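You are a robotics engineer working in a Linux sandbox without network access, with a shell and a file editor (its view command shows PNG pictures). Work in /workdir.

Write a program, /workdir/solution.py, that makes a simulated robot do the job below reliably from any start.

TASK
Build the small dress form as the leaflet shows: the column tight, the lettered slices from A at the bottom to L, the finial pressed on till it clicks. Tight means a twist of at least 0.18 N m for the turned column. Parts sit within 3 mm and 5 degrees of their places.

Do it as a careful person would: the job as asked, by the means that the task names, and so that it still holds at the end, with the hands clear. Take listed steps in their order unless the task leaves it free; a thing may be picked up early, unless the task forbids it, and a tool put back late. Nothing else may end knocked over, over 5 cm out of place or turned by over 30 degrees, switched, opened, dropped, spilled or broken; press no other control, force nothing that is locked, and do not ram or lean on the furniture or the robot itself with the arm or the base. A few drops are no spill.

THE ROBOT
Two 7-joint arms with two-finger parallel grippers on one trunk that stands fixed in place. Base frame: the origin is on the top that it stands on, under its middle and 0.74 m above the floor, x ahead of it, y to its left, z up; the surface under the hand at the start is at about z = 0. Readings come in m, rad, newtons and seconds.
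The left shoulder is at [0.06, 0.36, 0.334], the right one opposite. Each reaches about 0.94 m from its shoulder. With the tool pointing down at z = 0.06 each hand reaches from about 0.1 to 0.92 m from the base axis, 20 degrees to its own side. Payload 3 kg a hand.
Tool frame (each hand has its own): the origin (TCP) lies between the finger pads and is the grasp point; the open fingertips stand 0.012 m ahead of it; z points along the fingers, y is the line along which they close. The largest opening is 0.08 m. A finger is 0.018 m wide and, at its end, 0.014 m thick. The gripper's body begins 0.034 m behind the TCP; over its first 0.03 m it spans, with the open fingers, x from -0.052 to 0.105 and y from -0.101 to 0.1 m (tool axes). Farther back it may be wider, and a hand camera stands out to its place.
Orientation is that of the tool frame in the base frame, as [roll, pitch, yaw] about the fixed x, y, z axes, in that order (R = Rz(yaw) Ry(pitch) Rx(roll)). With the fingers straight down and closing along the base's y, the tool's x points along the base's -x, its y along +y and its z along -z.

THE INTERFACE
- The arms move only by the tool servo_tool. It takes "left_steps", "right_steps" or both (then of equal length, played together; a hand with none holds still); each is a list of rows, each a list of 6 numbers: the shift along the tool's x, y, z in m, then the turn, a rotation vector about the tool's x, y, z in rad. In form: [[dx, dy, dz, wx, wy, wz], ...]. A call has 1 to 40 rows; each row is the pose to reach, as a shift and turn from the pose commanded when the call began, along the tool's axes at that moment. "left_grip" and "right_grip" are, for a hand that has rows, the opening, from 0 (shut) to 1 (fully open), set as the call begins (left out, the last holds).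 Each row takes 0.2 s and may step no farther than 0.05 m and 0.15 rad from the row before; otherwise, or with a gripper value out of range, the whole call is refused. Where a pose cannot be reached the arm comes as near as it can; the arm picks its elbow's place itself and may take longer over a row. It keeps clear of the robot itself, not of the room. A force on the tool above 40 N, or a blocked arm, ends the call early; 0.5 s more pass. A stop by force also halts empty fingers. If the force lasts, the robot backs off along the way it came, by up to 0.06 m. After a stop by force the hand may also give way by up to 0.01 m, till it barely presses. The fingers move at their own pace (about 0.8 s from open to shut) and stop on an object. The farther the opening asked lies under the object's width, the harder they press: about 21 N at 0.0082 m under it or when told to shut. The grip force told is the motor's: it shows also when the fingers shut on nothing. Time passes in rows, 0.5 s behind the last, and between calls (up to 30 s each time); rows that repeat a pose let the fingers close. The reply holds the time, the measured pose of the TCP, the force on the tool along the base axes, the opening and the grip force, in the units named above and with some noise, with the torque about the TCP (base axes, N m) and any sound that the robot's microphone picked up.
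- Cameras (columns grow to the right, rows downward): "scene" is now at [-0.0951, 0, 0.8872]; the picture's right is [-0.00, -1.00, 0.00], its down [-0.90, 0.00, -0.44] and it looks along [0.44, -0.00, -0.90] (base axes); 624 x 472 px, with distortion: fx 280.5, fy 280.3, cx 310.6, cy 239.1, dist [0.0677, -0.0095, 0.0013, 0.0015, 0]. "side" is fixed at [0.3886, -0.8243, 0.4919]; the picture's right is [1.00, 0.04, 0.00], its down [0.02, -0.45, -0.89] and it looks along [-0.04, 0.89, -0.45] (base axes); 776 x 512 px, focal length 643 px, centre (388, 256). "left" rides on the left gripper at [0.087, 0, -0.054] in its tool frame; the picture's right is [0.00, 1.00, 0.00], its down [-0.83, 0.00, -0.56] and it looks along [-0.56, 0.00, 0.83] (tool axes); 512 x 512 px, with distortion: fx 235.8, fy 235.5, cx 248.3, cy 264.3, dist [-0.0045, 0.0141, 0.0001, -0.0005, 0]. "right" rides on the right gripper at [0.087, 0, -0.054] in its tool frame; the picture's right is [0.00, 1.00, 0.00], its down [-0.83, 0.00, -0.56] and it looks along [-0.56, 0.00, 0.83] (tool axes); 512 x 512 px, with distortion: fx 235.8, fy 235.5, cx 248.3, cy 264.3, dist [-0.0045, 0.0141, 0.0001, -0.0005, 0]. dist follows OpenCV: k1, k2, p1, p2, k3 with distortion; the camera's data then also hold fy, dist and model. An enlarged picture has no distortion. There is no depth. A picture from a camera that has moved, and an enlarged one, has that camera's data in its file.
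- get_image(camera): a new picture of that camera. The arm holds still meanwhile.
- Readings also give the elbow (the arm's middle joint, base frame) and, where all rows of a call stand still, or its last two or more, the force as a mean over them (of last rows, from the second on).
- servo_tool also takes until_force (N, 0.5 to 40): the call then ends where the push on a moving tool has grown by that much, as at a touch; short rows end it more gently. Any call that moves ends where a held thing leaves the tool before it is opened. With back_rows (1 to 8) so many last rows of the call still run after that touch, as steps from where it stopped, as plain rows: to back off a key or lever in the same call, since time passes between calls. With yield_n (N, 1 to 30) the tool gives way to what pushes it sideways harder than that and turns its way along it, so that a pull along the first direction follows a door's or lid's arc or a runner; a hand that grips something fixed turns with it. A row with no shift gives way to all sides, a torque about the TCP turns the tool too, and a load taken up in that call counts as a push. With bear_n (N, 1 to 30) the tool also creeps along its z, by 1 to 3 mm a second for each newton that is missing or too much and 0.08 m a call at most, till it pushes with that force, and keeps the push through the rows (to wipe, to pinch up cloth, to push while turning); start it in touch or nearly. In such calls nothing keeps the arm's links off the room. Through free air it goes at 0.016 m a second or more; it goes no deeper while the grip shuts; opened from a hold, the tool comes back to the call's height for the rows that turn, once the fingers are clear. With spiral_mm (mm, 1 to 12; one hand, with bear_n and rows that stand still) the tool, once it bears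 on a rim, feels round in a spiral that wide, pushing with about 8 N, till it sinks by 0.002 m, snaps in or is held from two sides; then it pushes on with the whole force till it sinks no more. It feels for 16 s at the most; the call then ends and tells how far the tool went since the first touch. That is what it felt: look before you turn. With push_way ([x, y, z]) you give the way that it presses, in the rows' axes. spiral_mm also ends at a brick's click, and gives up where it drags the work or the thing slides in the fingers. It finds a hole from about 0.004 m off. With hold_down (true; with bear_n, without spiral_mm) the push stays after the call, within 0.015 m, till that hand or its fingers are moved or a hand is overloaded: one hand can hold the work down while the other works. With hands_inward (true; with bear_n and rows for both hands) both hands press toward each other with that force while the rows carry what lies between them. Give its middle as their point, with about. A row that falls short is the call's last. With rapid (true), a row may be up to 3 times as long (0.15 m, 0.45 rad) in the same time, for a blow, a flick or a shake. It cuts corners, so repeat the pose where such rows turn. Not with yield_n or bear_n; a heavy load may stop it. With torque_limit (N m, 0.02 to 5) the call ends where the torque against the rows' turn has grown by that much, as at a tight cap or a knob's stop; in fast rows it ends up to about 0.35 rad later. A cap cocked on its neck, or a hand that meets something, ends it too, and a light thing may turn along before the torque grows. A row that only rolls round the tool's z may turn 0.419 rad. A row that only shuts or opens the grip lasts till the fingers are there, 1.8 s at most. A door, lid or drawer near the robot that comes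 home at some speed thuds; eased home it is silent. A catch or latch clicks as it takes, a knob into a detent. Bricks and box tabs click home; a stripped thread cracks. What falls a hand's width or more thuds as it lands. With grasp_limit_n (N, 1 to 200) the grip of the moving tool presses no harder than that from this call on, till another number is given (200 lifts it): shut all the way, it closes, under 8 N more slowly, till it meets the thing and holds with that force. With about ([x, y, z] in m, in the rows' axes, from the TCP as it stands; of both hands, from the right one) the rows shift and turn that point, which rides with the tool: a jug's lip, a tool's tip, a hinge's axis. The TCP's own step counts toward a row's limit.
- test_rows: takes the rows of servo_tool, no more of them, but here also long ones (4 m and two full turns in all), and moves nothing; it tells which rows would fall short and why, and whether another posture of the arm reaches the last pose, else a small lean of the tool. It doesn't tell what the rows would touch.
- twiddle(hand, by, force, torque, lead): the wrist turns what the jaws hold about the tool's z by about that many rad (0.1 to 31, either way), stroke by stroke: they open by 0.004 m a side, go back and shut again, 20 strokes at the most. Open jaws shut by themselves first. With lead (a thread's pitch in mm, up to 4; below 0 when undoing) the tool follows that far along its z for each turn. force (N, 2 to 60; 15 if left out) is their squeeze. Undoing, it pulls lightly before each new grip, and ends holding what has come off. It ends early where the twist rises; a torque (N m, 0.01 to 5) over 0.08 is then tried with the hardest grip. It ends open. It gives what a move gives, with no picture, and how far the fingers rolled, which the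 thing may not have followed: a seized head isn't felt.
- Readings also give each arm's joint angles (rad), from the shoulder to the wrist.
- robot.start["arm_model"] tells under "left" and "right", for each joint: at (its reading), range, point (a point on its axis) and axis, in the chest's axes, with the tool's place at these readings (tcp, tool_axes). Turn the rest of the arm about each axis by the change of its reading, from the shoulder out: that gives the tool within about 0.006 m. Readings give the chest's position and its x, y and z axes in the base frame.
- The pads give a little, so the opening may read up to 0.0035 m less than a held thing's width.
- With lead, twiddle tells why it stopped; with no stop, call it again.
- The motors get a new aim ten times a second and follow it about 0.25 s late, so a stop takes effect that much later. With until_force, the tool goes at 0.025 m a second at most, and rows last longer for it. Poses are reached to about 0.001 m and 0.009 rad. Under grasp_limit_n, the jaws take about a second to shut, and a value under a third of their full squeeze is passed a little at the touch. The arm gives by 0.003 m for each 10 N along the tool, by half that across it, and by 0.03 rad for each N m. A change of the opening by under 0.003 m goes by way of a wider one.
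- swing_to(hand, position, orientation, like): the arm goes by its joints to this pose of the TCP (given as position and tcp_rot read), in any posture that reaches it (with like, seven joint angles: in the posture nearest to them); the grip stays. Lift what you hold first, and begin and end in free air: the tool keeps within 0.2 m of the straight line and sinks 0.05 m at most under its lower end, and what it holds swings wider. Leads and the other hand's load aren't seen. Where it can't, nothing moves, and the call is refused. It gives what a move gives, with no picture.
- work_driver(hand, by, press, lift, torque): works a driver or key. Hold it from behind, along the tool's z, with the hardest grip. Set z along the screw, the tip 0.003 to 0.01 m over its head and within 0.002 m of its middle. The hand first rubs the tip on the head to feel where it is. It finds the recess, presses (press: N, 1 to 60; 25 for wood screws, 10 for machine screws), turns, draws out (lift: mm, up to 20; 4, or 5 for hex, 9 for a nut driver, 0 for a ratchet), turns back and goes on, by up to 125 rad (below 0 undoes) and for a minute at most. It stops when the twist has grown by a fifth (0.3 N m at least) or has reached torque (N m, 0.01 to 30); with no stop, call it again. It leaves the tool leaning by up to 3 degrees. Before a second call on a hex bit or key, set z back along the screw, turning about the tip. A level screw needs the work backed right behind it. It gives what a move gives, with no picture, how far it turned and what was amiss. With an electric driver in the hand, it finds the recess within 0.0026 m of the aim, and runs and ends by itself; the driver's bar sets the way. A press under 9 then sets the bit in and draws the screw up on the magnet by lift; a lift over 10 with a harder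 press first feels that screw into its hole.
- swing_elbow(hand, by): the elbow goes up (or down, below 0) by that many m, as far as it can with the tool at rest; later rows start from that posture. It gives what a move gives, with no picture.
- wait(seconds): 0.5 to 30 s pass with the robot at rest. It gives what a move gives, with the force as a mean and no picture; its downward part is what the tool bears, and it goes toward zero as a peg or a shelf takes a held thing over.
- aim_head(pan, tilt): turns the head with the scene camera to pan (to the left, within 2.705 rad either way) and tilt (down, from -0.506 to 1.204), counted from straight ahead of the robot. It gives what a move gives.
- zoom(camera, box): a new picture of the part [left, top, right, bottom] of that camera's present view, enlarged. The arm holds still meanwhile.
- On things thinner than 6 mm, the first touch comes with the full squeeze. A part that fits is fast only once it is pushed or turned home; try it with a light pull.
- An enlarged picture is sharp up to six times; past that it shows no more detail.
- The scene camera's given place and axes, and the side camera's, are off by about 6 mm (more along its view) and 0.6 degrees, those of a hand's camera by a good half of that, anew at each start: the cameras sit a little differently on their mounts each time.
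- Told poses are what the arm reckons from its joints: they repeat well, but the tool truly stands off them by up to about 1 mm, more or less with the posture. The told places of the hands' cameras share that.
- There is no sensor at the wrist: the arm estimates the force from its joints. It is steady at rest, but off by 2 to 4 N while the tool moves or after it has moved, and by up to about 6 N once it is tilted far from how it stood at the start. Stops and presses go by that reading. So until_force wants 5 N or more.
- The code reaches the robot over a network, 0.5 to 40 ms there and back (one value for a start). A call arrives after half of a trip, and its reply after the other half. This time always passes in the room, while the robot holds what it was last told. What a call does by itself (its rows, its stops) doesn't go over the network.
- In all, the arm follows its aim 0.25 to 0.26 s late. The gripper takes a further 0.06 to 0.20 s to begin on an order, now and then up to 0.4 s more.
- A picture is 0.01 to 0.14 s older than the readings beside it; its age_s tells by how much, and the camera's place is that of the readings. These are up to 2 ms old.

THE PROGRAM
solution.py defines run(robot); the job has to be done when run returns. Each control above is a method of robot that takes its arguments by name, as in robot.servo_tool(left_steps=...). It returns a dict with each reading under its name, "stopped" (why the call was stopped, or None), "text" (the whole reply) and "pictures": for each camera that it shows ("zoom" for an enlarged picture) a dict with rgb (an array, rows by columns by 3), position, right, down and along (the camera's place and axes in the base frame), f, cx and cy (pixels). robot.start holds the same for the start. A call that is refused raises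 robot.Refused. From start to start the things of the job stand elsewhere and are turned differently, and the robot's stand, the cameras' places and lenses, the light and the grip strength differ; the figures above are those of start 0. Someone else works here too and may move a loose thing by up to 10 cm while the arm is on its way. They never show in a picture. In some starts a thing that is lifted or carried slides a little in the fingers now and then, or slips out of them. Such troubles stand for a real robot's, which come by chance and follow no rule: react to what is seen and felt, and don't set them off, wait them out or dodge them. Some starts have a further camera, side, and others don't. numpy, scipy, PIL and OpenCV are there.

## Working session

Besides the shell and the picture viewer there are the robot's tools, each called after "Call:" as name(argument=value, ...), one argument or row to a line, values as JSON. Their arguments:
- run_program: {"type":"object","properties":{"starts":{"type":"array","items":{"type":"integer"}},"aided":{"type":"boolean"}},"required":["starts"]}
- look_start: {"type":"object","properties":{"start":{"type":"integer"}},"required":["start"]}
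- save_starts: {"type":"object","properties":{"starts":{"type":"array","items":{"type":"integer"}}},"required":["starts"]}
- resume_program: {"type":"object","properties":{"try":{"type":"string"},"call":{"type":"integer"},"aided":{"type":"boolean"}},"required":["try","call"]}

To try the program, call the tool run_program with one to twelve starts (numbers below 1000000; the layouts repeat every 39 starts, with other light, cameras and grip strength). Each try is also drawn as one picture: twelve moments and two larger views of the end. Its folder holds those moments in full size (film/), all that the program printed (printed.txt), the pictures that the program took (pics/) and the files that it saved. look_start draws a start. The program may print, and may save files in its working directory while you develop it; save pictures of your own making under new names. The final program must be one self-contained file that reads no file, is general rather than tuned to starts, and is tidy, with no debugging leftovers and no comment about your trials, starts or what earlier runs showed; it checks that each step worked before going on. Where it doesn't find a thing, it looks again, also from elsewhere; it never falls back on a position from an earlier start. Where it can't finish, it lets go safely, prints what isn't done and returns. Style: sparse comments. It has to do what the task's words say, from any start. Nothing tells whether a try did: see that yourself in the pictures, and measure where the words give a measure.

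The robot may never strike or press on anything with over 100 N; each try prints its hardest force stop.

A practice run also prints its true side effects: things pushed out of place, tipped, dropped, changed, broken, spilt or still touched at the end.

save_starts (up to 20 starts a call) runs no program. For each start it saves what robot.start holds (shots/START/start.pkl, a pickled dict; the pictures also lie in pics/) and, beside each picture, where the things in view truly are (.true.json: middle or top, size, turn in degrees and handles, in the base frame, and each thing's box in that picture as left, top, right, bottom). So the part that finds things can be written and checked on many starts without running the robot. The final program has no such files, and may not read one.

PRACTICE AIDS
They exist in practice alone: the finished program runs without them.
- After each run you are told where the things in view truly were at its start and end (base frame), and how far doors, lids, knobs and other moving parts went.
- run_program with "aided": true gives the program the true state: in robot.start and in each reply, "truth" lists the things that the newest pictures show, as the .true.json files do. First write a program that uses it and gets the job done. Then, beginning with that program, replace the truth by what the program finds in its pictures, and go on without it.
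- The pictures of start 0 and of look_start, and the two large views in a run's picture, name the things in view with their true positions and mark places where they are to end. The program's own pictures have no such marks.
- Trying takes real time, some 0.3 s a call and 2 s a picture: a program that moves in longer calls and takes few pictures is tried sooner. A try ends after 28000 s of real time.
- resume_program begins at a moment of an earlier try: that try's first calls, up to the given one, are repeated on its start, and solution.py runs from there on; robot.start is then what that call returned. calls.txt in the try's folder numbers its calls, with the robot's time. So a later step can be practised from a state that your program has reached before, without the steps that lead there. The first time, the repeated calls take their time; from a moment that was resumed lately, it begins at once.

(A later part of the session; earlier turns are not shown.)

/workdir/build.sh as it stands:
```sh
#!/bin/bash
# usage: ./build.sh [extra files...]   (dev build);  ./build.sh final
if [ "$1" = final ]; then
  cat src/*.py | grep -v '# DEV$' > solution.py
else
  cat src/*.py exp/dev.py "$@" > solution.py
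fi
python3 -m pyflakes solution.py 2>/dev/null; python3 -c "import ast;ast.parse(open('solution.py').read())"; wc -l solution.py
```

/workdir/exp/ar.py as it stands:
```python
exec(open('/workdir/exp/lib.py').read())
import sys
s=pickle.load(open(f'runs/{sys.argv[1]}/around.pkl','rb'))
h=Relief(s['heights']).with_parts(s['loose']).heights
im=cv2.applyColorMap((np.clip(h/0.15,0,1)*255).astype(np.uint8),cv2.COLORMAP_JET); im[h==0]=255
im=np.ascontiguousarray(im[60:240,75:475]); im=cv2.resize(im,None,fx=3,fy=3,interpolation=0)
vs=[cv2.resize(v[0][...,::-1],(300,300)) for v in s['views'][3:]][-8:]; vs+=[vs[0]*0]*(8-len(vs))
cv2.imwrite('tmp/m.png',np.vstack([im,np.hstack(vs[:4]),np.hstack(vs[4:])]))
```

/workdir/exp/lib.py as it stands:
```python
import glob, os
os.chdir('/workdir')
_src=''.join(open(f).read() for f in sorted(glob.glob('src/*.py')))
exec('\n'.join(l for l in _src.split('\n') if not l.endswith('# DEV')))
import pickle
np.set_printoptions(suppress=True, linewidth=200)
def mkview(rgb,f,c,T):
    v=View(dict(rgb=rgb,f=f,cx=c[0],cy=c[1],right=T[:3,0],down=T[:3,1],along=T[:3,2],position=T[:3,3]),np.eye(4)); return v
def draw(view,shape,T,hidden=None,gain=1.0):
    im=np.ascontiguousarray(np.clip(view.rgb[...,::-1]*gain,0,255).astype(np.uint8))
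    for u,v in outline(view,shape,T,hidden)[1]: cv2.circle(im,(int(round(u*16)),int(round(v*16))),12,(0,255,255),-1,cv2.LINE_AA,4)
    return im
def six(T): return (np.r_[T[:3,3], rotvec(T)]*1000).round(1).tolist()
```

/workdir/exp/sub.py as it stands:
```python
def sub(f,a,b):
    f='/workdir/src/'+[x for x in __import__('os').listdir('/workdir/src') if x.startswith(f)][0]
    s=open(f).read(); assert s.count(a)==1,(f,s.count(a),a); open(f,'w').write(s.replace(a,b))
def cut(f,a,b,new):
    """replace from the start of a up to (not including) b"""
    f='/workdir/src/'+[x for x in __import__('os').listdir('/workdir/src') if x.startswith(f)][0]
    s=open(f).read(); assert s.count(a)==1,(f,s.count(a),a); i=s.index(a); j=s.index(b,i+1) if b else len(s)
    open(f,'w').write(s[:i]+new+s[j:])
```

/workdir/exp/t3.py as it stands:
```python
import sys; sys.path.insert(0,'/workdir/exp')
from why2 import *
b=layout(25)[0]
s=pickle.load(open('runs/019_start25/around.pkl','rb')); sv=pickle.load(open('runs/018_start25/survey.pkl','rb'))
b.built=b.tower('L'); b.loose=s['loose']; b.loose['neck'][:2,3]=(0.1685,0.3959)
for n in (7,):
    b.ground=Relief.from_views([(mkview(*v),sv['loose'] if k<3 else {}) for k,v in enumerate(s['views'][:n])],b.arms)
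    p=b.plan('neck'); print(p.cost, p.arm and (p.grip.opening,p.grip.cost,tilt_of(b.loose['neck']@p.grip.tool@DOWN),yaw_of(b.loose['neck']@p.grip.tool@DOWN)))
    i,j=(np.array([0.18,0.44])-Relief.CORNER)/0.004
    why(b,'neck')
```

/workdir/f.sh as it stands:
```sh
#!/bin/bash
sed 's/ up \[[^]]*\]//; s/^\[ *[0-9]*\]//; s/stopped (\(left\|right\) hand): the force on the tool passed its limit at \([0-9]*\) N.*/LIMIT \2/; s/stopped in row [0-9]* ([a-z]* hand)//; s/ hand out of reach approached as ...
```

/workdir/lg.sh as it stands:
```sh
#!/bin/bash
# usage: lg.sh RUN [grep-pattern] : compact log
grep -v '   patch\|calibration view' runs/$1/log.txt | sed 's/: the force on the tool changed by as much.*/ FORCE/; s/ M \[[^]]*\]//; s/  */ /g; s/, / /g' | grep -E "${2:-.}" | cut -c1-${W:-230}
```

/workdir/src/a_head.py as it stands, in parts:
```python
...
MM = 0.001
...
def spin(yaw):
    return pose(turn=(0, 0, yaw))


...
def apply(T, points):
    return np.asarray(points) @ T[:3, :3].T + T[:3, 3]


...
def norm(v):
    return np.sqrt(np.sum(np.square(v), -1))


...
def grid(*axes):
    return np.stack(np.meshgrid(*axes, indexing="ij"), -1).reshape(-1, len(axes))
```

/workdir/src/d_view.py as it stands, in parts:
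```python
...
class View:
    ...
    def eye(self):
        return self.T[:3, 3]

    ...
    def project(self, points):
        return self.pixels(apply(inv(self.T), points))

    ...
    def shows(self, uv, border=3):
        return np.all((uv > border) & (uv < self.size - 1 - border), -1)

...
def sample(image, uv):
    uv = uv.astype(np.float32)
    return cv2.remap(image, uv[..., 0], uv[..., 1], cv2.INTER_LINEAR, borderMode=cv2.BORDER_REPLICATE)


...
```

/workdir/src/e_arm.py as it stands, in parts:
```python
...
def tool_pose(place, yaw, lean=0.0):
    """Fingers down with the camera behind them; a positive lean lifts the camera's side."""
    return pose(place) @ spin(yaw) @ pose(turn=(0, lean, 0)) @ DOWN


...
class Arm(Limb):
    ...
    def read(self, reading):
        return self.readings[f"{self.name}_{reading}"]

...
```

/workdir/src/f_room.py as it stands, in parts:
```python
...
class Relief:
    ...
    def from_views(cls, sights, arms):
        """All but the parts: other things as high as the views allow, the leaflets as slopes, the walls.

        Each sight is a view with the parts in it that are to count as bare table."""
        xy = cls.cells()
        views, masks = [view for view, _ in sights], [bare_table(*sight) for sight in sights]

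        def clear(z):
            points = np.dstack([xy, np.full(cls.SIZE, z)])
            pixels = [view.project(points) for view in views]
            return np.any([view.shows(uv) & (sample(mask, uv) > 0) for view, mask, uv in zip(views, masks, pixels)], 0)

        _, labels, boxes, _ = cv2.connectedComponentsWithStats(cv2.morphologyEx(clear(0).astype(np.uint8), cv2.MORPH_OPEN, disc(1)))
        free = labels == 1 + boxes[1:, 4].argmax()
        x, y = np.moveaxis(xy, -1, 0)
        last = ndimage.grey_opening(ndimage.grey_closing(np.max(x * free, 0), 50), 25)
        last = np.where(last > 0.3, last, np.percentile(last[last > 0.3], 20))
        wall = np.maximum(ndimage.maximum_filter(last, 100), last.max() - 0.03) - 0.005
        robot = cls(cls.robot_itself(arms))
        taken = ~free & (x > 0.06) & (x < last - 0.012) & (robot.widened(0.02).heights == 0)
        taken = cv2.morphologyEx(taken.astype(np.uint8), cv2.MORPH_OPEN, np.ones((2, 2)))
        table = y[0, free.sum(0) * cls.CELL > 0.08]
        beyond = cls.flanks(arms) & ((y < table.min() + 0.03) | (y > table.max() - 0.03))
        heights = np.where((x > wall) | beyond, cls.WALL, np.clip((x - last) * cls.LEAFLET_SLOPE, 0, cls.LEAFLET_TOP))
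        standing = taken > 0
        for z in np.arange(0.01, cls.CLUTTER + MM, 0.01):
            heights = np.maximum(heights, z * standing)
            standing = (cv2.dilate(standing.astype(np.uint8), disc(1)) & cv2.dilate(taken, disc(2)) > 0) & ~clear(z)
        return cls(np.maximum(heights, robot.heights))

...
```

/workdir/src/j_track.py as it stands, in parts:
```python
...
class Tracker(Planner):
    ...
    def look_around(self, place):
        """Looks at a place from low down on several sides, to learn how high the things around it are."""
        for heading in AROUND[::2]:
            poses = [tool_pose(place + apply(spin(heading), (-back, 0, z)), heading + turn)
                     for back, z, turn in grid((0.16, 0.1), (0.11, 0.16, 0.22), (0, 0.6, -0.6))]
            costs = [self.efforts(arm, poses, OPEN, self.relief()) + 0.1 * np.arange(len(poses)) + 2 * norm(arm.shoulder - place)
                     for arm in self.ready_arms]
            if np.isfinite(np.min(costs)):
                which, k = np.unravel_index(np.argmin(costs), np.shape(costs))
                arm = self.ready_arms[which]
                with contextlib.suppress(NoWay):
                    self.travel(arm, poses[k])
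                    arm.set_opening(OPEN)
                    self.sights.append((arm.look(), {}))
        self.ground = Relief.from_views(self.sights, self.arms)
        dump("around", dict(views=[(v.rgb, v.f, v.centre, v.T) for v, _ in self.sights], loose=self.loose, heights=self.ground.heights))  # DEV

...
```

```bash
cd /workdir && python3 - <<'E'
exec(open('/workdir/exp/sub.py').read())
sub('f','''        for z in np.arange(0.01, cls.CLUTTER + MM, 0.01):
''','''        for z in np.r_[np.arange(0.01, 0.08, 0.005), np.arange(0.08, cls.CLUTTER + MM, 0.01)]:
''')
E
python3 exp/t3.py | head -5;  ./mkresume.py 018_start25 603.4
```

```text
inf None
[ 0.1685      0.3959     -0.00000484]
{'neck': array([0., 0.])}
left w6 z0.037 lean 1.00 yaw 0.32 s 0.00 0.00 room 0.040 keepout -0.003 at [ 0.009 -0.01   0.012] op 0.020 all -0.002 floor -0.002 at [-0.032  0.088 -0.07 ] [0.218 0.505 0.048]
left w24 z0.026 lean 1.00 yaw 0.32 s 0.04 0.04 room 0.046 keepout -0.004 at [ 0.009 -0.04   0.012] op 0.080 all -0.013 floor -0.008 at [-0.032  0.061 -0.07 ] [0.22  0.5   0.037]
2031 solution.py
checkpoint 603.4 call ['493', '603.4', 's', 'servo_tool']
```

Call:
resume_program(
  try="018_start25",
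  call=493,
  aided=true,
)

```text
start 25: the program ran to its end; ended at 668 s after 25 calls; force stops 0; side effects: none; picture: runs/020_start25/film.png
truly, at the start (base frame, m): form foot middle [0.32, -0.02, 0.022], turned -114.0 degrees; column collar middle [0.108, 0.003, 0.005], turned -60.0 degrees; hip plate middle [0.447, -0.036, 0.011], turned -99.0 degrees; form slice middle [0.328, 0.123, 0.01], turned -89.0 degrees; form slice middle [0.244, -0.334, 0.01], turned -92.0 degrees; form slice middle [0.237, 0.31, 0.01], turned -3.0 degrees; form slice middle [0.329, -0.169, 0.01], turned -14.0 degrees; form slice middle [0.479, 0.263, 0.01], turned -79.0 degrees; form slice middle [0.425, -0.291, 0.01], turned -60.0 degrees; form slice middle [0.41, 0.129, 0.01], turned -117.0 degrees; form slice middle [0.082, -0.08, 0.01], turned -163.0 degrees; form slice middle [0.375, 0.264, 0.01], turned 50.0 degrees; form slice middle [0.325, -0.273, 0.01], turned -87.0 degrees; form slice middle [0.185, 0.05, 0.01], turned -95.0 degrees; form slice middle [0.424, -0.163, 0.011], turned 24.0 degrees; form neck middle [0.169, 0.396, 0.019], turned -70.0 degrees
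truly, at the end (base frame, m): form foot middle [0.32, -0.02, 0.022], turned -115.0 degrees; column collar middle [0.319, -0.02, 0.027], turned -70.0 degrees; hip plate middle [0.32, -0.022, 0.092], turned -157.0 degrees; form slice middle [0.321, -0.022, 0.106], turned -157.0 degrees; form slice middle [0.321, -0.023, 0.119], turned -157.0 degrees; form slice middle [0.321, -0.022, 0.132], turned -157.0 degrees; form slice middle [0.32, -0.021, 0.145], turned -157.0 degrees; form slice middle [0.32, -0.02, 0.158], turned -157.0 degrees; form slice middle [0.32, -0.02, 0.171], turned -157.0 degrees; form slice middle [0.319, -0.02, 0.184], turned -157.0 degrees; form slice middle [0.319, -0.019, 0.197], turned -157.0 degrees; form slice middle [0.318, -0.018, 0.21], turned -157.0 degrees; form slice middle [0.319, -0.02, 0.223], turned -157.0 degrees; form slice middle [0.32, -0.022, 0.236], turned -157.0 degrees; form slice middle [0.321, -0.022, 0.25], turned -157.0 degrees; form neck middle [0.169, 0.396, 0.019], turned -70.0 degrees
T: no hand can get at neck
T: no hand can get at neck
T: no hand can get at neck
T: no hand can get at neck
T: no hand can get at neck
T: no hand can get at neck
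T: no hand can get at neck
T: no hand can get at neck
T: no hand can get at neck
T: no hand can get at neck
T: no hand can get at neck
no hand can get at neck
todo ['neck', 'ring', 'finial']
real 116 cpu 31
```

```bash
cd /workdir && sed -i 's/019_start25/020_start25/; s/for n in (7,)/for n in (17,)/' exp/t3.py && python3 exp/t3.py | head -6; python3 exp/ar.py 020_start25; python3 - <<'E'
import cv2
im=cv2.imread('/workdir/tmp/m.png'); cv2.imwrite('/workdir/tmp/m.png',im[120:840])
E
```

```text
inf None
[ 0.1685      0.3959     -0.00000484]
{'neck': array([0., 0.])}
left w6 z0.037 lean 1.00 yaw 0.32 s 0.00 0.00 room 0.040 keepout -0.003 at [ 0.009 -0.01   0.012] op 0.020 all -0.002 floor 0.003 at [-0.032  0.088 -0.07 ] [0.218 0.505 0.048]
left w24 z0.026 lean 1.00 yaw 0.32 s 0.00 0.00 room 0.044 keepout -0.004 at [ 0.009 -0.019  0.012] op 0.038 all -0.013 floor -0.008 at [-0.032  0.088 -0.07 ] [0.218 0.505 0.037]
left w24 z0.026 lean 1.00 yaw 0.32 s 0.04 0.04 room 0.046 keepout -0.004 at [ 0.009 -0.04   0.012] op 0.080 all -0.013 floor -0.008 at [-0.032  0.061 -0.07 ] [0.22  0.5   0.037]
```

View /workdir/tmp/m.png

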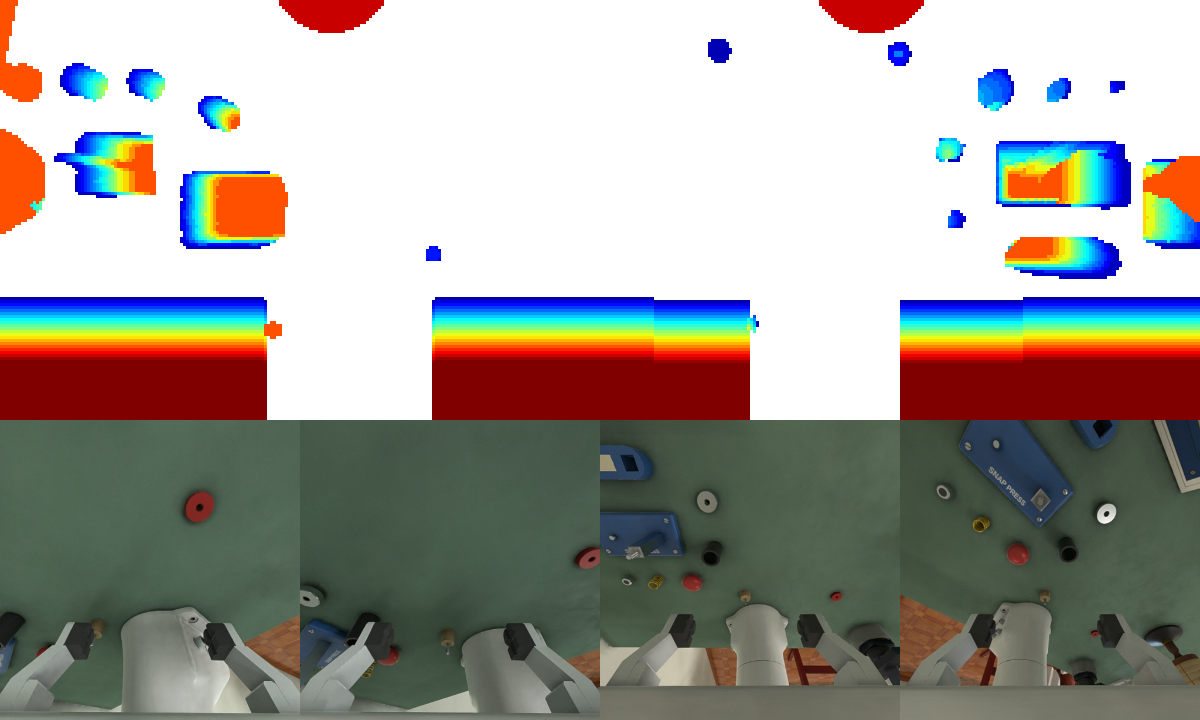

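```bash
cd /workdir && python3 - <<'E'
exec(open('/workdir/exp/sub.py').read())
sub('j','''            poses = [tool_pose(place + apply(spin(heading), (-back, 0, z)), heading + turn)
                     for back, z, turn in grid((0.16, 0.1), (0.11, 0.16, 0.22), (0, 0.6, -0.6))]''','''            poses = [tool_pose(place + apply(spin(heading), (-back, 0, z)), heading, lean)
                     for lean, z, back in grid((-0.55, -0.25), (0.14, 0.2), (0.2, 0.26, 0.14))]''')
E
./mkresume.py 018_start25 603.4
```

```text
2031 solution.py
checkpoint 603.4 call ['493', '603.4', 's', 'servo_tool']
```

Call:
resume_program(
  try="018_start25",
  call=493,
  aided=true,
)

```text
start 25: the program ran to its end; ended at 721 s after 100 calls; force stops 0; side effects: none; picture: runs/021_start25/film.png
truly, at the start (base frame, m): form foot middle [0.32, -0.02, 0.022], turned -114.0 degrees; column collar middle [0.108, 0.003, 0.005], turned -60.0 degrees; hip plate middle [0.447, -0.036, 0.011], turned -99.0 degrees; form slice middle [0.328, 0.123, 0.01], turned -89.0 degrees; form slice middle [0.244, -0.334, 0.01], turned -92.0 degrees; form slice middle [0.237, 0.31, 0.01], turned -3.0 degrees; form slice middle [0.329, -0.169, 0.01], turned -14.0 degrees; form slice middle [0.479, 0.263, 0.01], turned -79.0 degrees; form slice middle [0.425, -0.291, 0.01], turned -60.0 degrees; form slice middle [0.41, 0.129, 0.01], turned -117.0 degrees; form slice middle [0.082, -0.08, 0.01], turned -163.0 degrees; form slice middle [0.375, 0.264, 0.01], turned 50.0 degrees; form slice middle [0.325, -0.273, 0.01], turned -87.0 degrees; form slice middle [0.185, 0.05, 0.01], turned -95.0 degrees; form slice middle [0.424, -0.163, 0.011], turned 24.0 degrees; form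 neck middle [0.169, 0.396, 0.019], turned -70.0 degrees
truly, at the end (base frame, m): form foot middle [0.32, -0.02, 0.022], turned -115.0 degrees; column collar middle [0.319, -0.02, 0.027], turned -70.0 degrees; hip plate middle [0.32, -0.022, 0.092], turned -157.0 degrees; form slice middle [0.321, -0.022, 0.106], turned -157.0 degrees; form slice middle [0.321, -0.023, 0.119], turned -157.0 degrees; form slice middle [0.321, -0.022, 0.132], turned -157.0 degrees; form slice middle [0.32, -0.021, 0.145], turned -157.0 degrees; form slice middle [0.32, -0.02, 0.158], turned -157.0 degrees; form slice middle [0.32, -0.02, 0.171], turned -157.0 degrees; form slice middle [0.319, -0.02, 0.184], turned -157.0 degrees; form slice middle [0.319, -0.02, 0.197], turned -157.0 degrees; form slice middle [0.318, -0.018, 0.21], turned -157.0 degrees; form slice middle [0.319, -0.02, 0.223], turned -157.0 degrees; form slice middle [0.32, -0.022, 0.236], turned -157.0 degrees; form slice middle [0.32, -0.023, 0.25], turned -157.0 degrees; form neck middle [0.32, -0.022, 0.271], turned -133.0 degrees
todo []
real 242 cpu 11
```

```bash
cd /workdir && python3 exp/ar.py 021_start25; python3 - <<'E'
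import cv2
im=cv2.imread('/workdir/tmp/m.png'); cv2.imwrite('/workdir/tmp/m.png',cv2.resize(im[120:],None,fx=.8,fy=.8,interpolation=cv2.INTER_AREA))
E
W=300 ./lg.sh 021_start25 'PLAN|LEFT|press|replan|refused' | ./f.sh 150
```

```text
 refused [8.2 396.7 340.0] yaw 180.0 [ 1.75 0.82 -0.09 0.83 -0.18 1.52 1.7 ] [ 0.05 0.05 0.004 -0.018 -0.032 -0.077]
 PLAN neck left 3.7 grip 3.0 lean 1.0 use 2 [320.5 -22.2 251.1] yaw -44.5
 LEFT neck -0.6 of 8.6 rise 1.1 [-0.2 -0.2 -0.6 2.7 3.4 1.8]
 PLAN ring right 0.3 grip 0 lean 0.0 use 2 [320.1 -20.8 271.1] yaw -89.5
 LEFT ring -0.2 of 18.0 rise 0.8 [-0.2 0.2 -0.2 3.7 1.5 -0.3]
 PLAN finial left 0.3 grip 0 lean 0.0 use 2 [319.8 -21.6 279.1] yaw 23.0
 LEFT finial 0.1 of 10.0 rise 0.4 [0.2 -0.1 0.1 -1.6 -0.5 5.0]
 press 15 1.1 {'snap'}
 pressed 0.6
```

View /workdir/tmp/m.png

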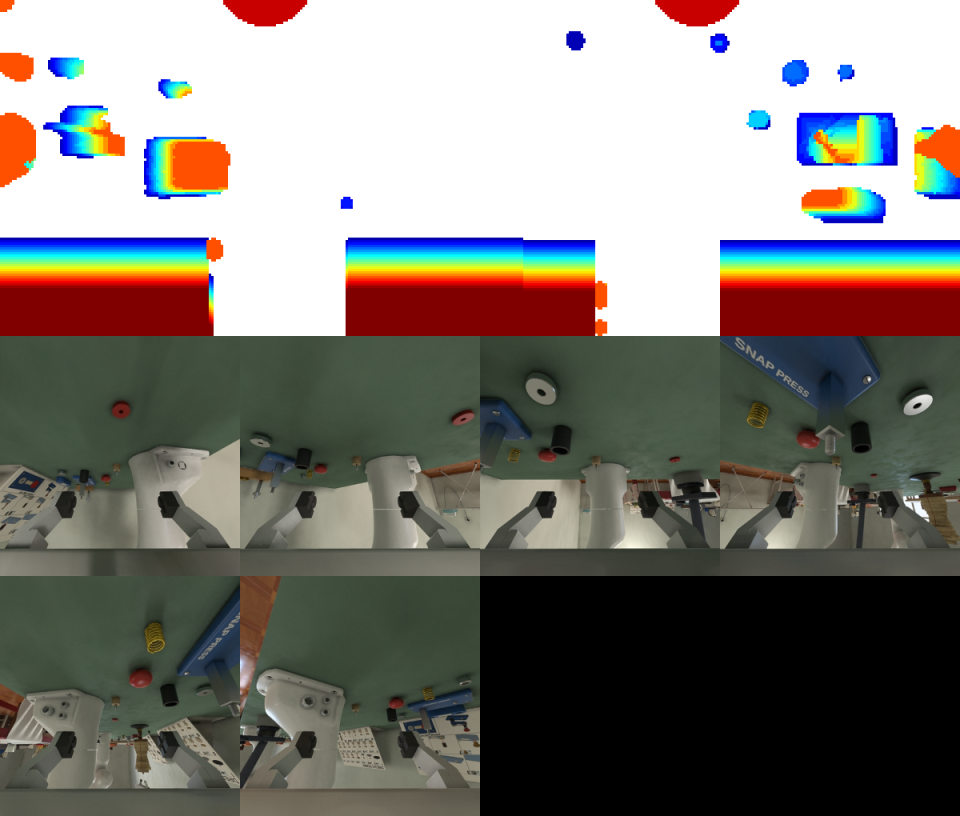

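```bash
cd /workdir && python3 - <<'E'
exec(open('/workdir/exp/sub.py').read())
sub('f','''            points = np.dstack([xy, np.full(cls.SIZE, z)])
            pixels = [view.project(points) for view in views]
            return np.any([view.shows(uv) & (sample(mask, uv) > 0) for view, mask, uv in zip(views, masks, pixels)], 0)
''','''            points, seen = np.dstack([xy, np.full(cls.SIZE, z)]), np.zeros(cls.SIZE, bool)
            for view, mask in zip(views, masks):
                uv, near = view.project(points), norm(points - view.eye) < 0.2 + 1.4 * view.eye[2]
                seen |= near & view.shows(uv) & (sample(mask, uv) > 0)
            return seen
''')
E
sed -i 's/020_start25/021_start25/' exp/t3.py; python3 exp/t3.py | head -1; ./build.sh
```

```text
3.75592471461431 (0.0384, 3.0, 0.9999999999999999, 0.31953694428785867)
2008 solution.py
```

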